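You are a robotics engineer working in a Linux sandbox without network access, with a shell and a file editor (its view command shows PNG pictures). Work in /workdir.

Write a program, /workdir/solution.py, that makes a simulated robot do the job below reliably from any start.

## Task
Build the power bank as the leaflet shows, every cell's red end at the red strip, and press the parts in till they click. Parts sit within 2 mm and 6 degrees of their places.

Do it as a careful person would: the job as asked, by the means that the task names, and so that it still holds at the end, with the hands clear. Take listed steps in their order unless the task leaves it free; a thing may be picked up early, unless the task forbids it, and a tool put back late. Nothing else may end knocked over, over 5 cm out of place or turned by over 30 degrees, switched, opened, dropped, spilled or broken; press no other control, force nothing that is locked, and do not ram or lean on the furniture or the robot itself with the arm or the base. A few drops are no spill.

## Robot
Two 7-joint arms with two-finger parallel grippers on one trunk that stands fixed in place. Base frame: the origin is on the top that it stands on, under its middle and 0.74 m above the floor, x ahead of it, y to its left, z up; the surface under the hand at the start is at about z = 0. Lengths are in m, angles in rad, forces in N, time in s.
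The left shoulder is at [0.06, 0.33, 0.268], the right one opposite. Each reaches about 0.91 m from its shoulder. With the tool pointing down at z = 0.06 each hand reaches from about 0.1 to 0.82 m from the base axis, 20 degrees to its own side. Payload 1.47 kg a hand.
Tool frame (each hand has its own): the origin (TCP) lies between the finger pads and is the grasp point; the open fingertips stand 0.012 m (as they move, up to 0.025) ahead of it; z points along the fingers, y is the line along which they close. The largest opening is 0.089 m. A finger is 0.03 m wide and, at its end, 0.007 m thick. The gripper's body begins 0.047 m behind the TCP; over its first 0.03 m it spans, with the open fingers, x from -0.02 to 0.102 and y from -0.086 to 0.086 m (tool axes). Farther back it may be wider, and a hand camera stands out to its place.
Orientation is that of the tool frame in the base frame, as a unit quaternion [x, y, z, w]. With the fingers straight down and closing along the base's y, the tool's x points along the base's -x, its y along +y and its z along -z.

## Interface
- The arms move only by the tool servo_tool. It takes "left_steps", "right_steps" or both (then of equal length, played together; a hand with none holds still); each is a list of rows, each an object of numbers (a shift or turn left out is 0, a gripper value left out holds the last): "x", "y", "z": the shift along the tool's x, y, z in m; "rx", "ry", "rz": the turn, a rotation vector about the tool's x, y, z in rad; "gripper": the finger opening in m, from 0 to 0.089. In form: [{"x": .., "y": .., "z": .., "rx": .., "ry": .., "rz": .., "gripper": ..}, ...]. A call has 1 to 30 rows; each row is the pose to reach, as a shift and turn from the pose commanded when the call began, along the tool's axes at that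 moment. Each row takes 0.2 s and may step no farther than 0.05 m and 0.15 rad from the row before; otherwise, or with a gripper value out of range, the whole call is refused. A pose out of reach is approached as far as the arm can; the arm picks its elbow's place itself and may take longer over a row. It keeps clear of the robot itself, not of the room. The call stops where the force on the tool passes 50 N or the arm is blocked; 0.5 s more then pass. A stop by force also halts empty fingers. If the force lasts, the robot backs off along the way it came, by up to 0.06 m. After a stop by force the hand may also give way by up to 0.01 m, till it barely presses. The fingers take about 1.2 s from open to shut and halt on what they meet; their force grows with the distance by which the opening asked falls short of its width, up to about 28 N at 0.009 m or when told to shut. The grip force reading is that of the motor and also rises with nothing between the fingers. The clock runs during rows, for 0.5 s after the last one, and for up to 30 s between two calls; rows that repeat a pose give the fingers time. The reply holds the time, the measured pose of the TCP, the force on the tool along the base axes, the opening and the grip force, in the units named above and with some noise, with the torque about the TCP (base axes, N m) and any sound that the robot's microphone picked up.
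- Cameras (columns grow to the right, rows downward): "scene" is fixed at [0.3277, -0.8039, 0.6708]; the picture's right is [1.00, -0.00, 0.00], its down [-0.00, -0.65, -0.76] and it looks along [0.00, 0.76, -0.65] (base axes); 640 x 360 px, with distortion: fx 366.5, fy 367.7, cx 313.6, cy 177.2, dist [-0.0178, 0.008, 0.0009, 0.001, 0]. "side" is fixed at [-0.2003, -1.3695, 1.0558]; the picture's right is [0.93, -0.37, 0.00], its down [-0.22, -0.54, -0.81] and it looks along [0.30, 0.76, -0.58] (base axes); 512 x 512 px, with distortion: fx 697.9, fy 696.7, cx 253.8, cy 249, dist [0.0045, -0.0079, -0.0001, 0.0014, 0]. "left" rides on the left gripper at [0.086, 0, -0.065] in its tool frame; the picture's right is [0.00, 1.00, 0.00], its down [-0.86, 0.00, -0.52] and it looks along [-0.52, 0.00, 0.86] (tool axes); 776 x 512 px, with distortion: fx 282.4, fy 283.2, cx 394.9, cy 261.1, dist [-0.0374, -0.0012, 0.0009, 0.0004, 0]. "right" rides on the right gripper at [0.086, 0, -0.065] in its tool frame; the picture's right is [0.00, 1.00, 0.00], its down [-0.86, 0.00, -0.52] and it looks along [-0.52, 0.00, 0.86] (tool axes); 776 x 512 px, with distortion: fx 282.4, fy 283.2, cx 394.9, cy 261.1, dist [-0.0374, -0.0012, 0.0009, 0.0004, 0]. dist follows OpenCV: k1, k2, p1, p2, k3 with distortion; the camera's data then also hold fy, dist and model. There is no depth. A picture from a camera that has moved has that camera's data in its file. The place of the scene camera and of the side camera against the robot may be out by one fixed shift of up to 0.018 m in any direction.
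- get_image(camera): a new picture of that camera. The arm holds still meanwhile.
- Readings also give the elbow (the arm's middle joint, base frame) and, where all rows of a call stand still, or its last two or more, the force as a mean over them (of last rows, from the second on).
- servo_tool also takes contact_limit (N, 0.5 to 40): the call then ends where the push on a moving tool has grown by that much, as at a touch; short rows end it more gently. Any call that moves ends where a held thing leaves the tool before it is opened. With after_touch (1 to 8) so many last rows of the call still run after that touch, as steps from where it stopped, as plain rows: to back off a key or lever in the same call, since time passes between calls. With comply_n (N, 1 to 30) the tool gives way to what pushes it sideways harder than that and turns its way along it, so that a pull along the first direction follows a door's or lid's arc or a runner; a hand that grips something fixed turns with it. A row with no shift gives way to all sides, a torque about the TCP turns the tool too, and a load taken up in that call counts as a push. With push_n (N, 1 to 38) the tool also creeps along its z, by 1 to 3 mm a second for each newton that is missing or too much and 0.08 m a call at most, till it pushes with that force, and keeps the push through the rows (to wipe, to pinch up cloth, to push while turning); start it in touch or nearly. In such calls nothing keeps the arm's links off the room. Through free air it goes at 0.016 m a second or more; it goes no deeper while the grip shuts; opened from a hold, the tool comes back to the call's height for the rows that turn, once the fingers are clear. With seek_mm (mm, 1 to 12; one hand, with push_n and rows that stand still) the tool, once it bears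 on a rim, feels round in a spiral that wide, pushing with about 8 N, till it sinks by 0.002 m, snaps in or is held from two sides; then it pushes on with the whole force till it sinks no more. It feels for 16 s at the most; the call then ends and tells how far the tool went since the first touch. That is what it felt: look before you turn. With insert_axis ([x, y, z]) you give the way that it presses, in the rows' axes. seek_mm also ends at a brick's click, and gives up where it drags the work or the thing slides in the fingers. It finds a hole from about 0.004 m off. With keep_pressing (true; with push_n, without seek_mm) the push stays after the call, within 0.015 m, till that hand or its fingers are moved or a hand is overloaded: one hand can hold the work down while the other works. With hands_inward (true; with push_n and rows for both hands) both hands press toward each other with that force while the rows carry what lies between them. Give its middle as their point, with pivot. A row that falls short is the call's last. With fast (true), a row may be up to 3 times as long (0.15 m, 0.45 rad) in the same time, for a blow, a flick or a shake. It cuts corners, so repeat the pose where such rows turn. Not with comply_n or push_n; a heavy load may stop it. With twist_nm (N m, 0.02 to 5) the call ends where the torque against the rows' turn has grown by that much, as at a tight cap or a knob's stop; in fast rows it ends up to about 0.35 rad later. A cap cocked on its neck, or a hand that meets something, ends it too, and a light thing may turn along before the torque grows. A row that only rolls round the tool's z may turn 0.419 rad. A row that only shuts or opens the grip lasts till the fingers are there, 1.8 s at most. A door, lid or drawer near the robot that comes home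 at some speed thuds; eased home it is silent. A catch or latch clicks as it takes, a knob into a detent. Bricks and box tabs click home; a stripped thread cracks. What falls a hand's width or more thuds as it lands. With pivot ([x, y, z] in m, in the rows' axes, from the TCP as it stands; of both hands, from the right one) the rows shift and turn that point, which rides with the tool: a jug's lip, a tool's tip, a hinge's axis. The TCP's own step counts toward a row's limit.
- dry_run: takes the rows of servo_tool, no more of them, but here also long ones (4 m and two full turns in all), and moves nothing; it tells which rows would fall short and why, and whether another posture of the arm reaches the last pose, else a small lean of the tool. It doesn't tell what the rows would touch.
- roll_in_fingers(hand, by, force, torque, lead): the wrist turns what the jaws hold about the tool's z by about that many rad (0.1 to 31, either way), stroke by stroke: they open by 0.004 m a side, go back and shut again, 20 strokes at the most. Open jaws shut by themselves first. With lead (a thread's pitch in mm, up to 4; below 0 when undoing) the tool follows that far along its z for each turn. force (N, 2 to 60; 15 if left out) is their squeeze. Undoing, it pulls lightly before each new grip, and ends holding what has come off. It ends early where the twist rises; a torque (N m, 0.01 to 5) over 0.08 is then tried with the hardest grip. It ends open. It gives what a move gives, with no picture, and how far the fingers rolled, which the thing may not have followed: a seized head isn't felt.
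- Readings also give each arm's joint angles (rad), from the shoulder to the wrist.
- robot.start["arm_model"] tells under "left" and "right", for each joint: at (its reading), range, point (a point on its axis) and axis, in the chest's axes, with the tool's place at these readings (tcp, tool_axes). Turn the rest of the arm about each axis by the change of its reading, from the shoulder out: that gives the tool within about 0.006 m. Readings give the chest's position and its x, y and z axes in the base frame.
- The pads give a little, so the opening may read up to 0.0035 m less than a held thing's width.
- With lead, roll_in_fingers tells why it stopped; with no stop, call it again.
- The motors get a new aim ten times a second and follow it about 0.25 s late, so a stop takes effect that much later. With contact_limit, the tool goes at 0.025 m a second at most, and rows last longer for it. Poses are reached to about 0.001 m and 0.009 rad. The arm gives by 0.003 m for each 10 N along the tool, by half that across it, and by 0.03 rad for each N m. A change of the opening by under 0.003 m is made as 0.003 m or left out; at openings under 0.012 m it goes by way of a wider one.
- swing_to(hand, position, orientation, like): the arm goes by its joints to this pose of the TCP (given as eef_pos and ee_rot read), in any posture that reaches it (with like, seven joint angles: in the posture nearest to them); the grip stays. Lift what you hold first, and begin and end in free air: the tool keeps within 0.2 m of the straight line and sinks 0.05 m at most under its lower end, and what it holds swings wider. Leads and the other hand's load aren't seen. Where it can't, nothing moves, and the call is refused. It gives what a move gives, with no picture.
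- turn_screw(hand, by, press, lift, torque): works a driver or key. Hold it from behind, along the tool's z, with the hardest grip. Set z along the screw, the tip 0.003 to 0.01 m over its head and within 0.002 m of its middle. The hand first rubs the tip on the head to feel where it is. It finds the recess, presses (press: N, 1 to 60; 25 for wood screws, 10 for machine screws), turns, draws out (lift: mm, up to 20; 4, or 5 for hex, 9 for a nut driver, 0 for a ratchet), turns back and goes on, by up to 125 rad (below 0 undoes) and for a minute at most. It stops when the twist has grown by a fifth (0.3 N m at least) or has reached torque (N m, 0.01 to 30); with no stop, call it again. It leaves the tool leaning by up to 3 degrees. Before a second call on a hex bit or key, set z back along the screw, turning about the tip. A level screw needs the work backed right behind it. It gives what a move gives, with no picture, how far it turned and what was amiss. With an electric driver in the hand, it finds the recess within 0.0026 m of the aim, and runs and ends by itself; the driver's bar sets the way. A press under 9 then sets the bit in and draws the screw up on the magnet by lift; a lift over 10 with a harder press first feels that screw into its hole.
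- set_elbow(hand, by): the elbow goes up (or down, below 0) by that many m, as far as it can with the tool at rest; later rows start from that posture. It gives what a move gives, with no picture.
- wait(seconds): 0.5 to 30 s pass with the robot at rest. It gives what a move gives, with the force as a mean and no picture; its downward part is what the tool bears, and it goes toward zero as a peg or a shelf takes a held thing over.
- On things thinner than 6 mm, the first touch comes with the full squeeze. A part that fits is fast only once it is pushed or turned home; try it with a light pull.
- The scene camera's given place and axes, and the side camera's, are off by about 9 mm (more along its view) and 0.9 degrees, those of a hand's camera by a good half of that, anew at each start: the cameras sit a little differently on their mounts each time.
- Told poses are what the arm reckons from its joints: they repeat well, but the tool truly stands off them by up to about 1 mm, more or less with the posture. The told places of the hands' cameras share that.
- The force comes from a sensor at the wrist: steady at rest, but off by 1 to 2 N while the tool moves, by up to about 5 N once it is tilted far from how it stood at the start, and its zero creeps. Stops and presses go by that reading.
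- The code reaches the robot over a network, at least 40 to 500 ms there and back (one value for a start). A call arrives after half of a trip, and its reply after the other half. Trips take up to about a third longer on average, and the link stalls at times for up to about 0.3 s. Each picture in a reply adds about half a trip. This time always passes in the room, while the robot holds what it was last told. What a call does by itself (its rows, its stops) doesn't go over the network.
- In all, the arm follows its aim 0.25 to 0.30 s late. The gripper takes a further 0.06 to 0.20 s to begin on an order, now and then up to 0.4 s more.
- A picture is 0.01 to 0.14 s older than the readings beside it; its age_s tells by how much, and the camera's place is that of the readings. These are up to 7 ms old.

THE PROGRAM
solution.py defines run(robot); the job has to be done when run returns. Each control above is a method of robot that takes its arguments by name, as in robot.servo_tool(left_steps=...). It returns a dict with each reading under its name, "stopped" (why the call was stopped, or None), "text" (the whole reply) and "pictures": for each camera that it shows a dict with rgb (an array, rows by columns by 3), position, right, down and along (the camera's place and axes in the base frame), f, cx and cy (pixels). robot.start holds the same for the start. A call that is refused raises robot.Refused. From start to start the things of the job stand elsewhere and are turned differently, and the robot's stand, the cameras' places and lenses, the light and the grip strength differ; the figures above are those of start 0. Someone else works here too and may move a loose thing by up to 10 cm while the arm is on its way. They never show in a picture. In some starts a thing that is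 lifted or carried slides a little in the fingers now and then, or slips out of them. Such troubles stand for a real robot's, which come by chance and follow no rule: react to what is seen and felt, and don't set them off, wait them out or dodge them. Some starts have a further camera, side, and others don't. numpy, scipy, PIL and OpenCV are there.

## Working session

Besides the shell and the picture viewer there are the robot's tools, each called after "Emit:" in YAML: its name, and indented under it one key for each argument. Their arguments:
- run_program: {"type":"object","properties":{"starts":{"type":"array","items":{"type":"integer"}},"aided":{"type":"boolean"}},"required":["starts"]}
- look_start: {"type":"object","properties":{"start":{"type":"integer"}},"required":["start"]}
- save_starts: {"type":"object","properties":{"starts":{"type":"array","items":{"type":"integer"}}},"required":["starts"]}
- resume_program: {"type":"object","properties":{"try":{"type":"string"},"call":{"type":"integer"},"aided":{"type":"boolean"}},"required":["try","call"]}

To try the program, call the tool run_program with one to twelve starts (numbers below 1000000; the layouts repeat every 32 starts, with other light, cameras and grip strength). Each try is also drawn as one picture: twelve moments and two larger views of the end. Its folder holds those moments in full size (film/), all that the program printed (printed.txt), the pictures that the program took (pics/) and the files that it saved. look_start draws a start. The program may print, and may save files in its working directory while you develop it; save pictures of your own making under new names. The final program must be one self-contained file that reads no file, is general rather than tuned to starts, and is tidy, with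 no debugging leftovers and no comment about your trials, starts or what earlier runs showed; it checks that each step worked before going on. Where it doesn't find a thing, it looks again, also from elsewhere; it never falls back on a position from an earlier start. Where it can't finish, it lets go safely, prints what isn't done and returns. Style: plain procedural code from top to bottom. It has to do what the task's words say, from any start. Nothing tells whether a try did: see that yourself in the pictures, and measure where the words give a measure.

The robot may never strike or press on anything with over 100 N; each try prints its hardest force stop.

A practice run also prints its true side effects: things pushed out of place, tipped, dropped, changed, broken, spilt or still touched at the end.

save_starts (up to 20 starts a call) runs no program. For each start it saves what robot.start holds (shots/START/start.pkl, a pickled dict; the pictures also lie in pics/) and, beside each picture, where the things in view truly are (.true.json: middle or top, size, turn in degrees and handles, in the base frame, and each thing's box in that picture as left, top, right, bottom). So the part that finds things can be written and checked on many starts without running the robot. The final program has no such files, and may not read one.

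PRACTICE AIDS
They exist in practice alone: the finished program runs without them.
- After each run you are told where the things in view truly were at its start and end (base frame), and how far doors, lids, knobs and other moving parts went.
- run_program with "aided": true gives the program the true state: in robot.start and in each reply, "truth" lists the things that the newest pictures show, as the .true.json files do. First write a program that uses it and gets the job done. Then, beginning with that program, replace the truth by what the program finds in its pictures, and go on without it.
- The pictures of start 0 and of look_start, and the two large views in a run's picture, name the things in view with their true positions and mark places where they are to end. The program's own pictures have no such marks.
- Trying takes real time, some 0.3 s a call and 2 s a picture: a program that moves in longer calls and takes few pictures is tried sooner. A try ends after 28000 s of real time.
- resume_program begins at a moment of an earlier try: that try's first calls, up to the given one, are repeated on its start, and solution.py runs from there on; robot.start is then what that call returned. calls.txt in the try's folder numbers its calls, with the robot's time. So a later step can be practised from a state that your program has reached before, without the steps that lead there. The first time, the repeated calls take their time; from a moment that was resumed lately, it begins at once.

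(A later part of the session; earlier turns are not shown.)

```bash
cd /workdir/src && cat a_head.py k_things.py b_arm.py
```

```text
"""Builds the power bank kit, guided by the two hand cameras.

Poses are 4 x 4 matrices in the base frame; lengths are in metres unless a name says mm.
"""
import itertools

import cv2
import numpy as np
from scipy.optimize import least_squares
from scipy.spatial.transform import Rotation

MM = 0.001
HANDS = ("left", "right")
SHOULDER = {"left": np.array([0.06, 0.33]), "right": np.array([0.06, -0.33])}
OUTER_SIDE = {"left": 1, "right": -1}
TRAVEL_HEIGHT = 0.11
CARRY_HEIGHT = 0.056

# What the program has learnt so far: readings, camera corrections, places of things.
world = {}


# ---------------------------------------------------------------- poses

def wrap(angle):
    return (angle + np.pi) % (2 * np.pi) - np.pi


def pose(place=(0, 0, 0), turn=(0, 0, 0)):
    result = np.eye(4)
    result[:3, :3] = Rotation.from_rotvec(turn).as_matrix()
    result[:3, 3] = place
    return result


def flat(x, y, z, yaw):
    return pose((x, y, z), (0, 0, yaw))


def pointing_down(x, y, z, heading):
    """The tool with its fingers down and its camera toward the heading."""
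    return flat(x, y, z, heading) @ np.diag([1.0, -1.0, -1.0, 1.0])


def raised(frame, by):
    return pose((0, 0, by)) @ frame


def yaw_of(frame):
    return np.arctan2(frame[1, 0], frame[0, 0])


def turn_of(frame):
    return Rotation.from_matrix(frame[:3, :3]).as_rotvec()


def apply(frame, points):
    return np.asarray(points, float) @ frame[:3, :3].T + frame[:3, 3]


def inverse(frame):
    return np.linalg.inv(frame)


def corners(xs, ys, zs):
    return np.array([(x, y, z) for x in xs for y in ys for z in zs], float)


def distance(first, second):
    """How far apart two poses are; a turn counts as the way of a point 0.2 m from its axis."""
    return np.linalg.norm(np.r_[first[:3, 3] - second[:3, 3], 0.2 * turn_of(inverse(first) @ second)])


# ---------------------------------------------------------------- the things

# Mixtures of red, green and blue in which a part stands out from what is round it.
TINTS = {"light": (1, 0, 0), "shade": (0, -1, 0), "red": (1, -1, 0), "orange": (1, 0, -1), "yellow": (0.5, 0.5, -1),
         "purple": (1, -0.6, 0), "green": (-0.3, 1, -0.7), "not orange": (-1, 0, 1)}
CELL_RADIUS = 9.2
ALONG_X, ALONG_Y = 0.0, np.pi / 2

# Each thing's frame lies in the middle of its top face (a cell's on its axis); all sizes are in mm.
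#   half size, depth, peak: its extent round, below and above the frame;  heights: where the frame may lie at rest
#   top view: painted patches (paint, half size, centre), later ones on top, to be seen that far "below" the frame
#   rims: rectangles (tint, half size, centre) of its top face that hold more of the tint than their surroundings
#   body: painted boxes; the first gives its outline, later ones lie on top, the last has its most telling paint
#   least score, least likeness: how well its top view or its body has to match;  telling: extra weight of that paint
#   alike: how many of ALIKE_TURNS leave its shape the same;  contacts: the side, along y, that has to face the cells
#   grips: (heading of the hand's camera, width, depth of the fingertips, height that they must keep in the case
#           or None where they don't fit into it, drawback)
#   holder: (half size, centre, top) of the stand that it comes on, alike on both sides
#   dip: how much it is tipped on its way in, so that one end finds its slot first
#   slack: how far it may stop short of where it is let go, and still be in its seat
THINGS = {
    "jig": {
        "half size": (126, 57), "heights": [13], "grain": 3, "least score": 0.2,
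        "top view": [("wood", (126, 57), (0, 0)), ("dark", (110, 42), (0, 0))]},
    "cover": {
        "half size": (110, 42), "depth": 15.5, "peak": 21.5, "heights": [20], "grain": 3, "least score": 0.4,
        "top view": [("orange", (110, 42), (0, 0)), ("", (45, 10), (0, 0)), ("", (9, 13.5), (83.5, 0))],
        "rims": [("orange", (110, 42), (0, 0)), ("not orange", (8.9, 13.9), (83.5, 0))],
        "body": [("orange", (110, 42, 7.75), (0, 0, -7.75)), ("", (45, 16, 0), (0, 0, 0)), ("dark", (36, 7, 0), (0, 0, 21.5)),
                 ("not orange", (8, 13, 0), (83.5, 0, 0)), ("orange", (8, 13, 0), (-83.5, 0, 0))],
        "least likeness": 0.7, "grips": [(ALONG_X, 16, -7.5, 0, 0)], "slack": 2.8, "clicks": True},
    "bar": {
        "half size": (88, 9), "depth": 3, "heights": [17, 5], "grain": 2.5, "least score": 0.45,
        "top view": [("yellow", (88, 9), (0, 0))], "rims": [("yellow", (88, 9), (0, 0))],
        "body": [("yellow", (88, 9, 1.5), (0, 0, -1.5))], "least likeness": 0.7, "alike": 4,
        "grips": [(ALONG_X, 18, 3.5, 34, 0)], "holder": ((65, 6), (0, 0), 14), "clicks": True},
    "cell": {
        "half size": (9.2, 32.5), "depth": 9.2, "peak": 8.7, "heights": [12], "grain": 2, "least score": 0.36,
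        "top view": [("green", (9.2, 32.5), (0, 0)), ("red", (9.2, 4), (0, 28.5))],
        "body": [("green", (8.8, 32.5, 7), (0, 0, 0)), ("red", (8.8, 4, 7), (0, 28.5, 0)), ("green", (8.8, 24, 7), (0, -4, 0))],
        "least likeness": 0.66, "clicks": True,
        "grips": [(ALONG_X, 65, 3, 33.5, 0), (ALONG_Y, 18.4, 2, None, 0), (ALONG_Y, 18, -2.2, None, 2)]},
    "red strip": {
        "half size": (85, 2), "depth": 17, "heights": [21], "grain": 2, "least score": 0.2,
        "top view": [("red", (85, 2), (0, 0))], "rims": [("red", (85, 2), (0, 0))],
        "body": [("red", (85, 2, 8.5), (0, 0, -8.5))], "least likeness": 0.62, "alike": 4, "contacts": -1,
        "grips": [(ALONG_X, 4, 6, 30.5, 0)], "holder": ((5, 5.5), (83, 0), 10), "dip": 0.02},
    "plate": {
        "half size": (1.5, 29), "depth": 19, "heights": [23], "grain": 2, "least score": 0.2,
        "top view": [("orange", (3, 29), (0, 0))], "below": 8, "rims": [("orange", (1.5, 29), (0, 0))],
        "body": [("orange", (1.5, 29, 9.5), (0, 0, -9.5)), ("not orange", (1.5, 5.5, 2.4), (0, 13, -12.3)),
                 ("not orange", (1.5, 5.5, 2.4), (0, -13, -12.3)), ("orange", (1.5, 29, 3), (0, 0, -3))],
        "least likeness": 0.68, "alike": 2, "grips": [(ALONG_Y, 3, 7, 31.5, 0)], "holder": ((5.5, 4), (0, 28), 10)},
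    "key": {
        "half size": (10, 2), "depth": 19, "heights": [23], "grain": 1.5, "least score": 0.12,
        "top view": [("purple", (10, 3), (0, 0))], "below": 6, "rims": [("purple", (10, 2), (0, 0))],
        "body": [("purple", (10, 2, 9.5), (0, 0, -9.5))], "least likeness": 0.6, "alike": 8,
        "grips": [(ALONG_X, 4, 6, 31, 0)], "holder": ((4, 5.5), (9.5, 0), 10)},
    "board": {
        "half size": (14, 25), "depth": 8.5, "peak": 0.7, "heights": [22.5, 10], "grain": 1.5, "least score": 0.28,
        "top view": [("navy", (14, 25), (0, 0)), ("dark", (6, 16), (-7, 0)),
                     ("grey", (6.4, 6.5), (7.6, 12.9)), ("grey", (6.4, 6.5), (7.6, -12.9))],
        "rims": [("light", (6.4, 6.5), (7.6, 12.9)), ("light", (6.4, 6.5), (7.6, -12.9))],
        "body": [("navy", (14, 25, 0.8), (0, 0, -7.7)), ("", (6, 19, 2), (-7, 0, -5)),
                 ("grey", (6.4, 6.5, 3.5), (7.6, 12.9, -3.5)), ("grey", (6.4, 6.5, 3.5), (7.6, -12.9, -3.5)),
                 ("navy", (14, 2, 0), (0, 23, -6.9))],
        "least likeness": 0.52, "grips": [(ALONG_X, 39, 4.5, 0, 0), (ALONG_Y, 28, 7.5, None, 1)],
        "holder": ((10, 20.5), (0, 0), 14), "slack": 2.3, "clicks": True},
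    "display": {
        "half size": (9, 14), "depth": 8, "heights": [18, 10], "grain": 1.5, "least score": 0.3,
        "top view": [("grey", (9, 14), (0, 0)), ("dark", (7.5, 10.5), (0, 1.2)), ("green", (9, 2), (0, -12))],
        "rims": [("light", (9, 14), (0, 0)), ("shade", (7.5, 10.7), (0, 1.2)), ("green", (9, 2.3), (0, -11.8))],
        "body": [("grey", (9, 14, 4), (0, 0, -4)), ("dark", (7.5, 10.5, 0), (0, 1.2, 0)), ("green", (9, 2, 4), (0, -12, -4))],
        "least likeness": 0.62, "grips": [(ALONG_X, 28, 4.8, 0, 0), (ALONG_Y, 18, 4.8, None, 0)], "grip shift": 4,
        "holder": ((6, 10), (0, 0), 10), "slack": 1.6, "clicks": True},
    "white strip": {
        "half size": (85, 2), "depth": 17, "heights": [21], "grain": 2, "least score": 0.18,
        "top view": [("white", (85, 2), (0, 0))], "rims": [("light", (85, 2), (0, 0))],
        "body": [("white", (85, 2, 8.5), (0, 0, -8.5))], "least likeness": 0.62, "alike": 4, "contacts": 1,
        "grips": [(ALONG_X, 4, 6, 30.5, 0)], "holder": ((5, 5.5), (83, 0), 10), "dip": 0.02},
    "lens": {
        "half size": (10, 2), "depth": 19, "heights": [23], "grain": 1.5, "least score": 0.3,
        "top view": [("white", (10, 2), (0, 0))], "rims": [("light", (10, 2), (0, 0))],
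        "body": [("white", (10, 2, 9.5), (0, 0, -9.5)), ("", (5.5, 2, 5.5), (0, 0, -9.5)), ("yellow", (1.4, 2, 1.4), (0, 0, -9.5))],
        "least likeness": 0.66, "telling": 0.35, "alike": 8,
        "grips": [(ALONG_X, 4, 6, 31, 0)], "holder": ((4, 5.5), (9.5, 0), 10)},
}
ALIKE_TURNS = [pose(turn=(0, quarters * np.pi / 2, 0)) @ flat(0, 0, 0, yaw) for quarters in (0, 2, 1, -1) for yaw in (0, np.pi)]

# The leaflet's steps: each part with the place of its frame in the case's frame, in mm.
BAYS = [-93.0 + 21.4 * k for k in range(8)]
STEPS = ([("red strip", (-18.1, 35.1, 32)), ("white strip", (-18.1, -35.1, 32)), ("board", (86, 0, 23.5)),
          ("display", (84, 0, 32)), ("plate", (105, 0, 34)), ("lens", (86, -37.5, 34)), ("key", (86, 37.5, 34))]
         + [("cell", (x, 0, 24)) for x in BAYS] + [("bar", (-18.1, 0, 36.5)), ("cover", (0, 0, 38.7))])

# The empty case in its jig, alike on both sides of its x axis: blocks (x from, x to, y from, y to, top) in mm.
CASE_BLOCKS = ([(-126, 126, 0, 57, 13), (-108, 108, 0, 40, 15), (-120, -92, 30, 51, 24), (92, 120, 30, 51, 24),
                (-108, 75, 37.5, 40, 30), (-108, -105, 0, 40, 30), (67.5, 70, 0, 40, 30), (-110, -104, 0, 13, 37),
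                (66, 71, 0, 13, 37), (74, 78, 34, 41, 35), (94, 98, 34, 41, 35), (102, 108, 27, 32, 35)]
               + [(x + 9.7, x + 11.7, 0, 32, 25) for x in BAYS[:-1]])


def box_corners(name, place):
    thing = THINGS[name]
    x, y = thing["half size"]
    return apply(place, corners((-x, x), (-y, y), (-thing["depth"], CELL_RADIUS * (name == "cell"))) * MM)


def upright(place):
    return place[2, 2] > np.cos(0.07)


def open_seats(name):
    seats = [pose(np.multiply(place, MM)) for part, place in STEPS if part == name]
    return [seat for seat in seats if not any(np.array_equal(seat, taken) for _, taken in world["built"])]


def forget(part):
    world["loose"] = [other for other in world["loose"] if other is not part]


def to_leaflet(points):
    """How far the points are in front of where the leaflet may stand."""
    aside = np.abs(points[..., 1] - world["jig"][1][1, 3])
    return world["front"] + np.interp(aside, (0.15, 0.35), (0.085, 0.2)) - points[..., 0]


def on_bench(points, margin):
    return (np.abs(points[..., 1] - world["jig"][1][1, 3]) < 0.7 - margin) & (to_leaflet(points) > margin - 0.02)


def known_things():
    return world["loose"] + [(name, world["case"]["left"] @ seat) for name, seat in world["built"]]


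# ---------------------------------------------------------------- arms

def other_hand(hand):
    return HANDS[hand == "left"]


def measured(hand):
    reply = world["reply"]
    return pose(reply[hand + "_eef_pos"], Rotation.from_quat(reply[hand + "_ee_rot"]).as_rotvec())


def opening(hand):
    return world["reply"][hand + "_opening"]


def force_on(hand):
    return np.array(world["reply"][hand + "_wrist_force"])


def tip_reach(gap):
    """How far the fingertips stand ahead of the TCP at this opening."""
    return np.interp(gap / MM, [0, 8, 20, 30, 40, 60, 75, 89], [24.5, 25.3, 25.3, 25.1, 24.2, 21.2, 17.2, 12.2]) * MM


def rows_for(hand, poses, gap):
    back, rows, turn = inverse(world["aim"][hand]), [], np.zeros(3)
    for goal in poses:
        step = back @ goal
        short = turn_of(step)
        turn = short if np.linalg.norm(short - turn) < np.pi else short * (1 - 2 * np.pi / np.linalg.norm(short))
        rows.append(dict(zip(("x", "y", "z", "rx", "ry", "rz"), map(float, np.r_[step[:3, 3], turn]))))
        if gap is not None:
            rows[-1]["gripper"] = float(gap)
    return {hand + "_steps": rows}


def listen(text):
    """Counts the clicks of the part at hand, and the parts built in earlier that pop out again."""
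    for sound in text.partition("heard:")[2].split("\n")[0].split(","):
        if "snap" in sound:
            world["clicks"] += 1
        elif "pop" in sound and world["clicks"]:
            world["clicks"] -= 1
        elif "pop" in sound:
            world["popped"] += 1


def play(hand, poses, gap=None, **options):
    """Runs the tool through the poses; tells whether it arrived at the last one."""
    for first in range(0, len(poses), 30):
        chunk = poses[first:first + 30]
        reply = world["reply"] = world["robot"].servo_tool(**rows_for(hand, chunk, gap), **options)
        listen(reply["text"])
        goal, now = chunk[-1], measured(hand)
        miss = np.r_[now[:3, 3] - goal[:3, 3], turn_of(now @ inverse(goal))]
        # Rows count from the commanded pose: small misses are joint steps; large ones and stops have moved that pose.
        large = (np.abs(miss) > [1.5 * MM] * 3 + [0.015] * 3) | bool(reply["stopped"])
        taken = np.where(large, miss, 0.2 * miss)
        aim = pose(turn=taken[3:]) @ goal
        aim[:3, 3] = goal[:3, 3] + taken[:3]
        world["aim"][hand] = aim
        if (opening(hand) > 1.5 * MM and reply[hand + "_gripper_force"] > 5) or "left the tool" in reply["text"]:
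            world["last hold"][hand] = now
        note_move(hand, miss, reply, options)
        if reply["stopped"] or "out of reach" in reply["text"]:
            return False
    return True


def straight(start, goal, step=0.04):
    shift, turn = goal[:3, 3] - start[:3, 3], turn_of(inverse(start) @ goal)
    count = int(max(np.linalg.norm(shift) / step, np.linalg.norm(turn) / 0.13)) + 1
    return [pose(shift * k / count) @ start @ pose(turn=turn * k / count) for k in range(1, count + 1)]


def can_reach(hand, poses):
    few = poses[::-1][::len(poses) // 31 + 1][::-1]
    return "every row is in reach" in world["robot"].dry_run(**rows_for(hand, few, None))["text"]


def move(hand, goal, step=0.04, gap=None, **options):
    return play(hand, straight(world["aim"][hand], goal, step), gap, **options)


def rise(hand, height, step=0.03):
    aim = world["aim"][hand]
    return aim[2, 3] > height - 0.004 or move(hand, raised(aim, height - aim[2, 3]), step)


def give_way(hand, free, bearable):
    """Moves a little aside if the tool leans on something sideways; free is its force reading in the air."""
    sideways = (force_on(hand) - free) * (1, 1, 0)
    load = np.linalg.norm(sideways)
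    if load > bearable:
        move(hand, pose(sideways / load * np.clip(0.15 * load, 0.7, 1.8) * MM) @ world["aim"][hand])


def set_fingers(hand, gap):
    play(hand, [world["aim"][hand]], gap)
    return opening(hand)


def to_polar(hand, tool, posture):
    """Radius, bearing, height, heading against the bearing and lean of a tool pose, seen from the shoulder."""
    out = tool[:2, 3] - SHOULDER[hand]
    bearing = np.arctan2(out[1], out[0])
    axis = flat(0, 0, 0, -bearing)[:3, :3] @ tool[:3, 2]
    lean = np.cross([0, 0, -1], axis) / np.sinc(np.arccos(np.clip(-axis[2], -1, 1)) / np.pi)
    twist = yaw_of(pose(turn=-lean) @ flat(0, 0, 0, -bearing) @ tool)
    middle = -2.4 * posture
    return np.array([np.hypot(*out), bearing, tool[2, 3], middle + wrap(twist - middle), lean[0], lean[1]])


def from_polar(hand, radius, bearing, height, twist, lean_aside=0.0, lean_in=0.0):
    place = flat(*SHOULDER[hand], height, bearing) @ pose((radius, 0, 0), (lean_aside, lean_in, 0))
    return place @ pointing_down(0, 0, 0, twist)


def suits(hand, tool, posture):
    """Posture 0 is the usual one; with the wrist flipped to either side (1, -1) the tool gets nearer the arm's foot."""
    radius, bearing, _, twist, _, lean_in = to_polar(hand, tool, posture)
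    if posture == 0:
        return radius + 0.2 * min(lean_in, 0.1) >= 0.23 and abs(twist) <= 2.55
    return radius <= 0.48 and -4.85 <= twist * posture <= 0.15 and abs(bearing - 1.95 * posture) <= 2.6


def posture_for(hand, tools):
    side = 1 if to_polar(hand, tools[0], 0)[3] < 0 else -1
    for posture in (world["posture"][hand], 0, side, -side):
        if all(suits(hand, tool, posture) for tool in tools):
            return posture
    return None


def arc(hand, goal):
    """A way round the arm's own foot that keeps back from the leaflet while the tool turns."""
    start, front = world["aim"][hand], world["front"]
    inner = [pose((min(front - tool[0, 3], 0), 0, 0)) @ tool for tool in (start, goal)]
    first, last = (to_polar(hand, tool, world["posture"][hand]) for tool in inner)
    change = last - first
    length = np.linalg.norm([change[0], change[1] * max(first[0], last[0]), change[2]])
    turn = max(abs(change[1] + change[3]) + np.linalg.norm(change[4:]), abs(change[1]))
    count = int(max(length / 0.034, turn / 0.12)) + 1
    poses = straight(start, inner[0], 0.03)
    for k in range(1, count + 1):
        point = first + change * k / count
        point[0] = min(point[0], (front - SHOULDER[hand][0]) / max(np.cos(point[1]), 0.1))
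        poses += straight(poses[-1], from_polar(hand, *point), 0.045)
    return poses + straight(poses[-1], goal, 0.03)


def way_to(hand, goal):
    return straight(world["aim"][hand], goal, 0.03) if distance(world["aim"][hand], goal) < 0.11 else arc(hand, goal)


def swing(hand, tool, posture):
    _, bearing, _, twist, _, _ = to_polar(hand, tool, posture)
    if posture == 0:
        like = np.array([bearing, -0.5, 0, 2.4, 0, 1.0, -twist])
    else:
        like = np.array([bearing - 1.95 * posture, 0.37, 2.27 * posture, 2.05, 2.6 * posture, -0.89, -2.6 * posture - twist])
    like[::2] *= -OUTER_SIDE[hand]
    world["reply"] = world["robot"].swing_to(
        hand=hand, position=tool[:3, 3].tolist(), like=like.tolist(),
        orientation=Rotation.from_matrix(tool[:3, :3]).as_quat().tolist())
    world["aim"][hand], world["posture"][hand] = tool, posture
    note_swing(hand, like, tool)


def change_posture(hand, posture):
    station = from_polar(hand, 0.40, 0.7 * OUTER_SIDE[hand], 0.30, 0.0, lean_in=-0.5)
    play(hand, arc(hand, station))
    if posture and world["posture"][hand]:
        swing(hand, station, 0)
    swing(hand, station, posture)


def park(hand):
    if not world["parked"][hand]:
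        rest = from_polar(hand, 0.36, 1.45 * OUTER_SIDE[hand], 0.22, 0.0, lean_in=0.35)
        rise(hand, TRAVEL_HEIGHT)
        if not can_reach(hand, arc(hand, rest)):
            change_posture(hand, 0)
        play(hand, arc(hand, rest))
        world["parked"][hand] = True


def travel(hand, goal, gap=None, posture=None):
    """Takes the empty hand over the things on the table to a pose above them; tells whether it got there."""
    park(other_hand(hand))
    world["parked"][hand] = False
    if posture is None:
        posture = posture_for(hand, [goal]) or 0
    rise(hand, min(TRAVEL_HEIGHT, goal[2, 3]))
    if posture == world["posture"][hand] and can_reach(hand, way_to(hand, goal)):
        return play(hand, way_to(hand, goal), gap)
    rise(hand, TRAVEL_HEIGHT)
    change_posture(hand, posture)
    return can_reach(hand, arc(hand, goal)) and play(hand, arc(hand, goal), gap)


def start_up(robot):
    world.update({"robot": robot, "reply": robot.start, "clicks": 0, "popped": 0, "front": 0.40, "located": None,
                  "mount": {hand: np.zeros(6) for hand in HANDS}})
    world.update({key: {} for key in ("aim", "posture", "parked", "case", "mean case", "sighted", "last hold", "last place", "holds", "holders")})
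    world.update({key: [] for key in ("loose", "built", "ruled out", "put aside")})
    for hand in HANDS:
        swing(hand, from_polar(hand, 0.33, 0.3 * OUTER_SIDE[hand], 0.32, 0.0), 0)
        world["parked"][hand] = False
```

```bash
cd /workdir/src && cat c_see.py d_case.py e_fit.py
```

```text
# ---------------------------------------------------------------- pictures

# Hue and its tolerance in degrees, least and most saturation, least and most brightness against the table.
PAINTS = {
    "red": (355, 13, 0.33, 2, 0.15, 9),
    "orange": (18, 14, 0.3, 2, 0.2, 9),
    "wood": (32, 12, 0.2, 0.62, 0.2, 9),
    "yellow": (51, 11, 0.35, 2, 0.3, 9),
    "green": (147, 25, 0.25, 2, 0.2, 9),
    "purple": (265, 25, 0.38, 2, 0.15, 9),
    "navy": (226, 11, 0.35, 2, 0.1, 0.65),
    "white": (0, 999, -1, 0.35, 0.5, 9),
    "grey": (0, 999, -1, 0.32, 0.18, 9),
    "dark": (0, 999, -1, 0.4, -1, 0.6),
}


def share_of(paint, colours):
    """How much each pixel looks like the paint, from 0 to 1."""
    middle, tolerance, *limits = PAINTS[paint]
    hue, saturation, brightness = cv2.split(cv2.cvtColor(colours, cv2.COLOR_RGB2HSV))
    margins = [(tolerance - np.abs((hue - middle + 180) % 360 - 180)) / (0.6 * tolerance),
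               (saturation - limits[0]) / 0.15, (limits[1] - saturation) / 0.15,
               (brightness - limits[2]) / 0.15, (limits[3] - brightness) / 0.15]
    return np.clip(np.min(margins, axis=0) + 0.5, 0, 1)


def take_view(hand):
    picture = world["robot"].get_image(camera=hand)["pictures"][hand]
    told = np.eye(4)
    told[:3] = np.column_stack([picture[key] for key in ("right", "down", "along", "position")])
    return {"hand": hand, "rgb": picture["rgb"], "told": told, "tool": measured(hand), "gap": opening(hand),
            "focal": np.array([picture["f"], picture["fy"]]), "centre": np.array([picture["cx"], picture["cy"]]),
            "dist": np.array(picture["dist"], float)}


def colours_of(view):
    return view["rgb"].astype(np.float32) / world["table colour"][view["hand"]]


def camera_of(view):
    mount = world["mount"][view["hand"]]
    return view["told"] @ pose(mount[:3], mount[3:])


def project(view, points, camera=None):
    local = apply(inverse(camera_of(view) if camera is None else camera), points)
    x, y = (np.clip(local[..., k] / np.maximum(local[..., 2], 1e-4), -1.8, 1.8) for k in (0, 1))
    k1, k2, p1, p2, k3 = view["dist"]
    square = x * x + y * y
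    gain = 1 + square * (k1 + square * (k2 + square * k3))
    bent = np.stack([x * gain + 2 * p1 * x * y + p2 * (square + 2 * x * x),
                     y * gain + 2 * p2 * x * y + p1 * (square + 2 * y * y)], -1)
    return bent * view["focal"] + view["centre"]


def sample(image, pixels):
    return cv2.remap(image, pixels.astype(np.float32), None, cv2.INTER_LINEAR)


def blot(mask, view, points):
    cv2.fillConvexPoly(mask, cv2.convexHull(np.round(project(view, points)).astype(np.int32)), 0)


def unhidden(view, margin=1.5 * MM):
    """1 where the picture shows the room, 0 where it shows the gripper."""
    mask = np.ones(view["rgb"].shape[:2], np.float32)
    inner, tip, wide = view["gap"] / 2 - margin, tip_reach(view["gap"]) + margin, 0.015 + margin
    for side in (-1, 1):
        outer = inner + 2 * margin
        finger = np.r_[corners((-wide, wide), (side * inner, side * (outer + 0.008)), [tip]),
                       corners((-wide, wide), (side * inner, side * (outer + 0.014)), [tip - 0.04])]
        knuckle = corners((-wide, wide), (side * inner, side * (outer + 0.03)), (tip - 0.036, tip - 0.07))
        blot(mask, view, apply(view["tool"], finger))
        blot(mask, view, apply(view["tool"], knuckle))
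    blot(mask, view, apply(view["tool"], corners([0.03], (-0.07, 0, 0.07), (-0.044 + margin, -0.07))))
    return mask


def grid(frame, half_size, step):
    xs, ys = (np.arange(-round(half / step), round(half / step) + 1) * step for half in half_size)
    return apply(frame, np.stack([*np.meshgrid(xs, ys), np.zeros((len(ys), len(xs)))], -1))


def table_colour(views):
    """The table is grey and fills most of the working area: that gives a camera's colour cast and brightness."""
    points = grid(flat(0.28, 0, 0, 0), (0.2, 0.5), 0.008)
    pixels = [sample(view["rgb"], project(view, points))[sample(unhidden(view, 0.008), project(view, points)) > 0.9]
              for view in views]
    logs = np.log(np.concatenate(pixels) + 1.0)
    logs = logs[logs.min(1) > np.log(45)]
    tint = logs - logs.mean(1, keepdims=True)
    cast = np.zeros(3)
    for tolerance in (0.25, 0.12, 0.06):
        near = np.abs(tint - cast).max(1) < tolerance
        cast = np.median(tint[near], axis=0)
    return np.exp(cast + np.median(logs[near].mean(1))).astype(np.float32)


def paint_maps(views, points, paints):
    """The share of each paint at the points, as a mean over the views that counts near and steep ones most."""
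    sums, total = np.zeros((len(paints), *points.shape[:2]), np.float32), 1e-3
    for view in views:
        pixels, offset = project(view, points), camera_of(view)[:3, 3] - points
        weight = sample(unhidden(view, 0.004), pixels) * (offset[..., 2] / (offset ** 2).sum(-1)) ** 2
        colours = sample(colours_of(view), pixels)
        sums += [weight * share_of(paint, colours) for paint in paints]
        total = total + weight
    return (sums / total).astype(np.float32)


def top_view_kernel(thing, paint, yaw, extent):
    """Weights that give the paint's mean share on the thing, turned by the yaw, less its share round it."""
    local = grid(flat(0, 0, 0, -yaw), (extent, extent), thing["grain"] * MM)[..., :2] / MM
    box = lambda half, centre: np.clip((half - np.abs(local - centre)) / thing["grain"] + 0.5, 0, 1).prod(-1)
    shape = np.zeros(local.shape[:2])
    for patch_paint, half, centre in thing["top view"]:
        shape += box(half, centre) * ((patch_paint == paint) - shape)
    rest = box(np.add(thing["half size"], 8), 0) - shape
    thin = min(thing["half size"]) < 3
    return (shape / shape.sum() - (1.8 if thin else 1) * rest / rest.sum()).astype(np.float32)


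def find(name, views, middle, half_size, count=1, taken=(), yaws=None):
    """Slides and turns the thing's top view over an area; gives its likeliest poses outside the things already taken."""
    thing = THINGS[name]
    step, extent = thing["grain"] * MM, (np.hypot(*thing["half size"]) + 12) * MM
    paints = sorted({patch[0] for patch in thing["top view"]} & set(PAINTS))
    points = grid(flat(*middle, 0, 0), np.add(half_size, extent), step)
    if yaws is None:
        yaws = np.linspace(0, 2 * np.pi, 8 * int(np.clip(0.5 * extent / step, 4, 15)), endpoint=False)
        yaws = yaws[:len(yaws) // 2] if "alike" in thing else yaws
    best, best_rest = np.full(points.shape[:2], -9.0), np.zeros((*points.shape[:2], 2))
    for height in thing["heights"]:
        maps = paint_maps(views, points + (0, 0, (height - thing.get("below", 0)) * MM), paints)
        for yaw in yaws:
            score = np.mean([cv2.filter2D(shares, -1, top_view_kernel(thing, paint, yaw, extent), borderType=cv2.BORDER_CONSTANT)
                             for paint, shares in zip(paints, maps)], axis=0)
            best_rest[score > best] = height * MM, yaw
            best = np.maximum(best, score)
    best[(np.abs(points[..., :2] - middle) > half_size).any(-1)] = -9
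    found, taken = [], list(taken)
    while len(found) < count:
        for other, place in taken:
            best[(np.abs(apply(inverse(place), points)[..., :2]) / MM < np.add(THINGS[other]["half size"], 6)).all(-1)] = -9
        at = np.unravel_index(best.argmax(), best.shape)
        if best[at] < thing["least score"]:
            break
        found.append(flat(*points[at][:2], *best_rest[at]))
        note_score(name, best[at], found[-1])
        taken = [(name, found[-1])]
    return found


# ---------------------------------------------------------------- the case

# Printed marks on the case's floor and the screws of its jig, in mm in the case's frame.
MARKS = ([("plus", x, 22, 14.3) for x in BAYS] + [("minus", x, -22, 14.3) for x in BAYS]
         + [("screw", x, y, 12.3) for x in (-60, 60) for y in (-51, 51)])
MARK_PLACES = np.array([mark[1:] for mark in MARKS]) * MM


def sight_marks(view, case, reach, clear):
    """Looks for the marks near where this pose of the case has them; gives their numbers and pixels."""
    step = 0.4 * MM
    plane = raised(case, 0.015)
    points = grid(plane, (0.125, 0.08), step)
    pixels = project(view, points)
    logs, seen = np.log(sample(colours_of(view), pixels) + 0.06), sample(clear, pixels)
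    x, y = np.abs(grid(np.eye(4), (5.6 * MM, 5.6 * MM), step)[..., :2] / MM).transpose(2, 0, 1)
    stroke = np.clip(np.minimum(4.1 - x, 1.1 - y) / 0.4 + 0.5, 0, 1)
    looks = {"plus": (logs[..., 0] - logs[..., 1], np.maximum(stroke, stroke.T)),
             "minus": (logs.mean(-1), stroke[6:-6]),
             "screw": (logs[..., 2], np.clip((3.5 - np.hypot(x, y)) / 0.4 + 0.5, 0, 1))}
    matches = {}
    for kind, (channel, shape) in looks.items():
        shape = cv2.GaussianBlur(shape.astype(np.float32), (0, 0), 1.0)
        match = np.nan_to_num(cv2.matchTemplate(channel, shape, cv2.TM_CCOEFF_NORMED))
        match = np.pad(match, [(size // 2, size // 2) for size in shape.shape])
        matches[kind] = np.clip(match, 0, 1) * (cv2.erode(seen, np.ones((21, 21))) > 0.9)
    eye = apply(inverse(plane), camera_of(view)[:3, 3])
    rays = MARK_PLACES - [0, 0, 0.015] - eye
    expected = np.round((eye - rays * eye[2] / rays[:, 2:])[:, 1::-1] / step).astype(int) + np.array(seen.shape) // 2
    window = lambda image, at, half: image[at[0] - half:at[0] + half + 1, at[1] - half:at[1] + half + 1]
    peak = lambda image: np.array(np.unravel_index(image.argmax(), image.shape)) - image.shape[0] // 2
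    votes = {kind: cv2.dilate(match ** 4, np.ones((7, 7))) + 0.1 * match ** 4 for kind, match in matches.items()}
    expected += peak(sum(window(votes[mark[0]], at, int(reach / step)) for mark, at in zip(MARKS, expected)))
    numbers, places = [], []
    for number, (mark, at) in enumerate(zip(MARKS, expected)):
        near = window(matches[mark[0]], at + peak(window(matches[mark[0]], at, 7)), 1)
        if near[1, 1] > 0.78 and near[1, 1] == near.max() and near.min() > 0:
            at = at + peak(window(matches[mark[0]], at, 7))
            fine = [0.5 * (a - c) / (a - 2 * b + c - 1e-9) for a, b, c in (near[1], near[:, 1])]
            numbers.append(number)
            places.append(points[at[0], at[1]] + plane[:3, :2] @ fine * step)
    return numbers, project(view, np.reshape(places, (-1, 3)))


def fit_case(view, case, reach, clear=None):
    """The pose of the case as this one view has it, and the marks that agree with it."""
    clear = unhidden(view) if clear is None else clear
    numbers, pixels = sight_marks(view, case, reach, clear)
    moved = lambda change: case @ pose(change[:3], change[3:])
    misses = lambda change: project(view, apply(moved(change), MARK_PLACES[numbers])) - pixels
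    doubt = np.array([2, 2, 0.12, 0.4, 0.4, 2.5]) * reach
    change = least_squares(lambda x: np.r_[misses(x).ravel() / 0.3, x / doubt], np.zeros(6), loss="soft_l1", x_scale=doubt).x
    good = np.linalg.norm(misses(change), axis=1) < 1.2
    return moved(change), np.array(numbers, int)[good], pixels[good]


def calibrate(hand, sightings, case):
    """Solves for the camera's true place on its mount and for the case; each view may be a little off besides."""
    def misses(x):
        places, result = apply(flat(x[6], x[7], 0, x[8]), MARK_PLACES), [x[:3] / 0.01, x[3:6] / 0.01]
        for (view, numbers, pixels), slack in zip(sightings, x[9:].reshape(-1, 6)):
            camera = view["told"] @ pose(x[:3] + slack[:3], x[3:6] + slack[3:])
            result += [(project(view, places[numbers], camera) - pixels).ravel() / 0.2, slack[:3] / 0.0004, slack[3:] / 0.001]
        return np.concatenate(result)

    first = np.r_[world["mount"][hand], case[:2, 3], yaw_of(case), np.zeros(6 * len(sightings))]
    x = least_squares(misses, first, loss="soft_l1", x_scale=MM).x
    world["mount"][hand] = x[:6]
    return flat(x[6], x[7], 0, x[8])


# ---------------------------------------------------------------- fine places of the parts

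def cell_edges(eye):
    """A cell's flanks as seen from the eye, its far end and the border of its red end."""
    toward = np.arctan2(eye[0], eye[2])
    spread = np.arccos(min(CELL_RADIUS / np.hypot(eye[0], eye[2]), 1))
    outward = lambda angle: np.array([np.sin(angle), 0, np.cos(angle)])
    edges = [("green", CELL_RADIUS * outward(toward + side * spread) + (0, y, 0), outward(toward + side * spread))
             for side in (-1, 1) for y in np.linspace(-29, 21, 14)]
    for angle in toward + np.linspace(-0.8, 0.8, 6):
        edges.append(("red", CELL_RADIUS * outward(angle) + (0, 24.1, 0), (0, -1, 0)))
        edges.append(("green", CELL_RADIUS * outward(angle) + (0, -32.5, 0), (0, -1, 0)))
    return edges


def rim_edges(name):
    edges = []
    for tint, half, centre in THINGS[name]["rims"]:
        for axis in (0, 1):
            along = half[1 - axis] - min(1.5, 0.5 * half[1 - axis])
            for side in (-1, 1):
                for offset in np.linspace(-along, along, int(np.clip(along, 4, 14))):
                    point, normal = np.r_[centre, 0.0], np.zeros(3)
                    point[axis] += side * half[axis]
                    point[1 - axis] += offset
                    normal[axis] = side
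                    edges.append((tint, point, normal))
    return edges


def contrast(colours, tints, pixels, normals):
    """How much more of its tint each edge point has a pixel inside than a pixel outside."""
    inside, outside = (sample(colours, pixels + side * normals) for side in (-1, 1))
    return ((inside - outside) * tints).sum(-1) / ((inside + outside).mean(-1) + 0.25)


def fit_edges(name, views, guess, frame, search, doubt, margin=1.5 * MM):
    """Moves the part from the guess till its edges lie on those in the views.

    search and doubt give, for shifts and turns about the frame's axes, how far to try and how far the guess
    may be off. Gives the pose and the share of the edge points in sight that agree with it.
    """
    moved = lambda change: frame @ pose(change[:3], change[3:6]) @ inverse(frame) @ guess
    seen = []
    for view in views:
        eye = apply(inverse(guess), camera_of(view)[:3, 3]) / MM
        tints, points, normals = zip(*(cell_edges(eye) if name == "cell" else rim_edges(name)))
        points, normals = np.array(points) * MM, np.array(normals, float)
        pixels, ahead = (project(view, apply(guess, points + shift * normals)) for shift in (0, MM))
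        along = np.cross(normals, [0, 0, 1]) if name != "cell" else np.where(normals[:, 1:2] == 0, [0, 1, 0], np.cross(points, [0, 1, 0]) * 100)
        tangent = project(view, apply(guess, points + MM * along)) - pixels
        across = tangent[:, ::-1] * [1, -1] / np.linalg.norm(tangent, axis=1, keepdims=True)
        across *= np.sign((across * (ahead - pixels)).sum(1, keepdims=True))
        clear = sample(unhidden(view, margin), pixels[None])[0] > 0.99
        if clear.any():
            colours = cv2.GaussianBlur(colours_of(view), (0, 0), 0.6)
            seen.append((view, colours, np.array([TINTS[tint] for tint in tints])[clear], points[clear], across[clear]))
    if not seen:
        return guess, 0.0

    lever = max(THINGS[name]["half size"]) * MM
    steps = [0.8 * MM] * 3 + [0.8 * MM / lever] * 3
    ranges = [np.arange(-int(span / step), int(span / step) + 1) * step for span, step in zip(search, steps)]
    changes = np.stack(np.meshgrid(*ranges), -1).reshape(-1, 6)
    turns = Rotation.from_rotvec(changes[:, 3:]).as_matrix()
    score = -0.02 * ((changes / np.maximum(doubt, search)) ** 2).sum(1)
    for view, colours, tints, points, across in seen:
        tried = apply(inverse(frame) @ guess, points) @ turns.transpose(0, 2, 1) + changes[:, None, :3]
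        score += np.tanh(contrast(colours, tints, project(view, apply(frame, tried)), 1.3 * across) / 0.2).sum(1) / 3
    change = changes[score.argmax()]

    # Further unknowns: how far blur moves all edges outward, and a shift of each view but the last,
    # as the arm's own errors change with its pose.
    offsets = np.arange(-3, 3.01, 0.25)
    unknowns = np.r_[change, np.zeros(1 + 3 * len(seen))]
    scale = np.r_[doubt, 1.0, np.full(3 * len(seen) - 3, 0.15 * MM), np.full(3, 1e-6)]
    edge_pixels = lambda x: [project(view, apply(moved(x), points) + slack)
                             for (view, _, _, points, _), slack in zip(seen, x[7:].reshape(-1, 3))]
    for _ in range(2):
        targets = []
        for pixels, (_, colours, tints, _, across) in zip(edge_pixels(unknowns), seen):
            profile = contrast(colours, tints, pixels + offsets[:, None, None] * across, across)
            strength = profile.max(0)
            crest = np.maximum(profile - 0.7 * strength, 0) + 1e-9
            sharp = (strength > 0.04) & (np.abs(offsets[profile.argmax(0)]) < 3)
            targets.append(((pixels * across).sum(1) + offsets @ crest / crest.sum(0), sharp))
        misses = lambda x: np.concatenate([((pixels * sight[4]).sum(1) + x[6] - target)[sharp]
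                                           for pixels, sight, (target, sharp) in zip(edge_pixels(x), seen, targets)])
        unknowns = least_squares(lambda x: np.r_[misses(x) / 1.2, x / scale], unknowns, loss="soft_l1", x_scale=scale).x
    note_fit(name, seen, targets, moved(unknowns))
    return moved(unknowns), (np.abs(misses(unknowns)) < 1.3).sum() / sum(len(sharp) for _, sharp in targets)


def fit_resting(name, views, guess, heights):
    half_size, loosely = THINGS[name]["half size"], name in ("cell", "cover")
    tilt, lengthwise = 0.015 if loosely else 0.003, (16 if half_size[0] > 80 else 6) * MM
    search = [lengthwise, 6 * MM, 0, 0, 0, 3 / max(half_size)]
    doubt = np.array([lengthwise, 6 * MM, (3 if loosely else 1.5) * MM, tilt, 1e-4 if name == "cell" else tilt, 0.2])
    guesses = [flat(*guess[:2, 3], height * MM, yaw_of(guess)) for height in heights]
    place, support = max((fit_edges(name, views, guess, guess, search, doubt) for guess in guesses), key=lambda fit: fit[1])
    return flat(*place[:3, 3], yaw_of(place)), support
```

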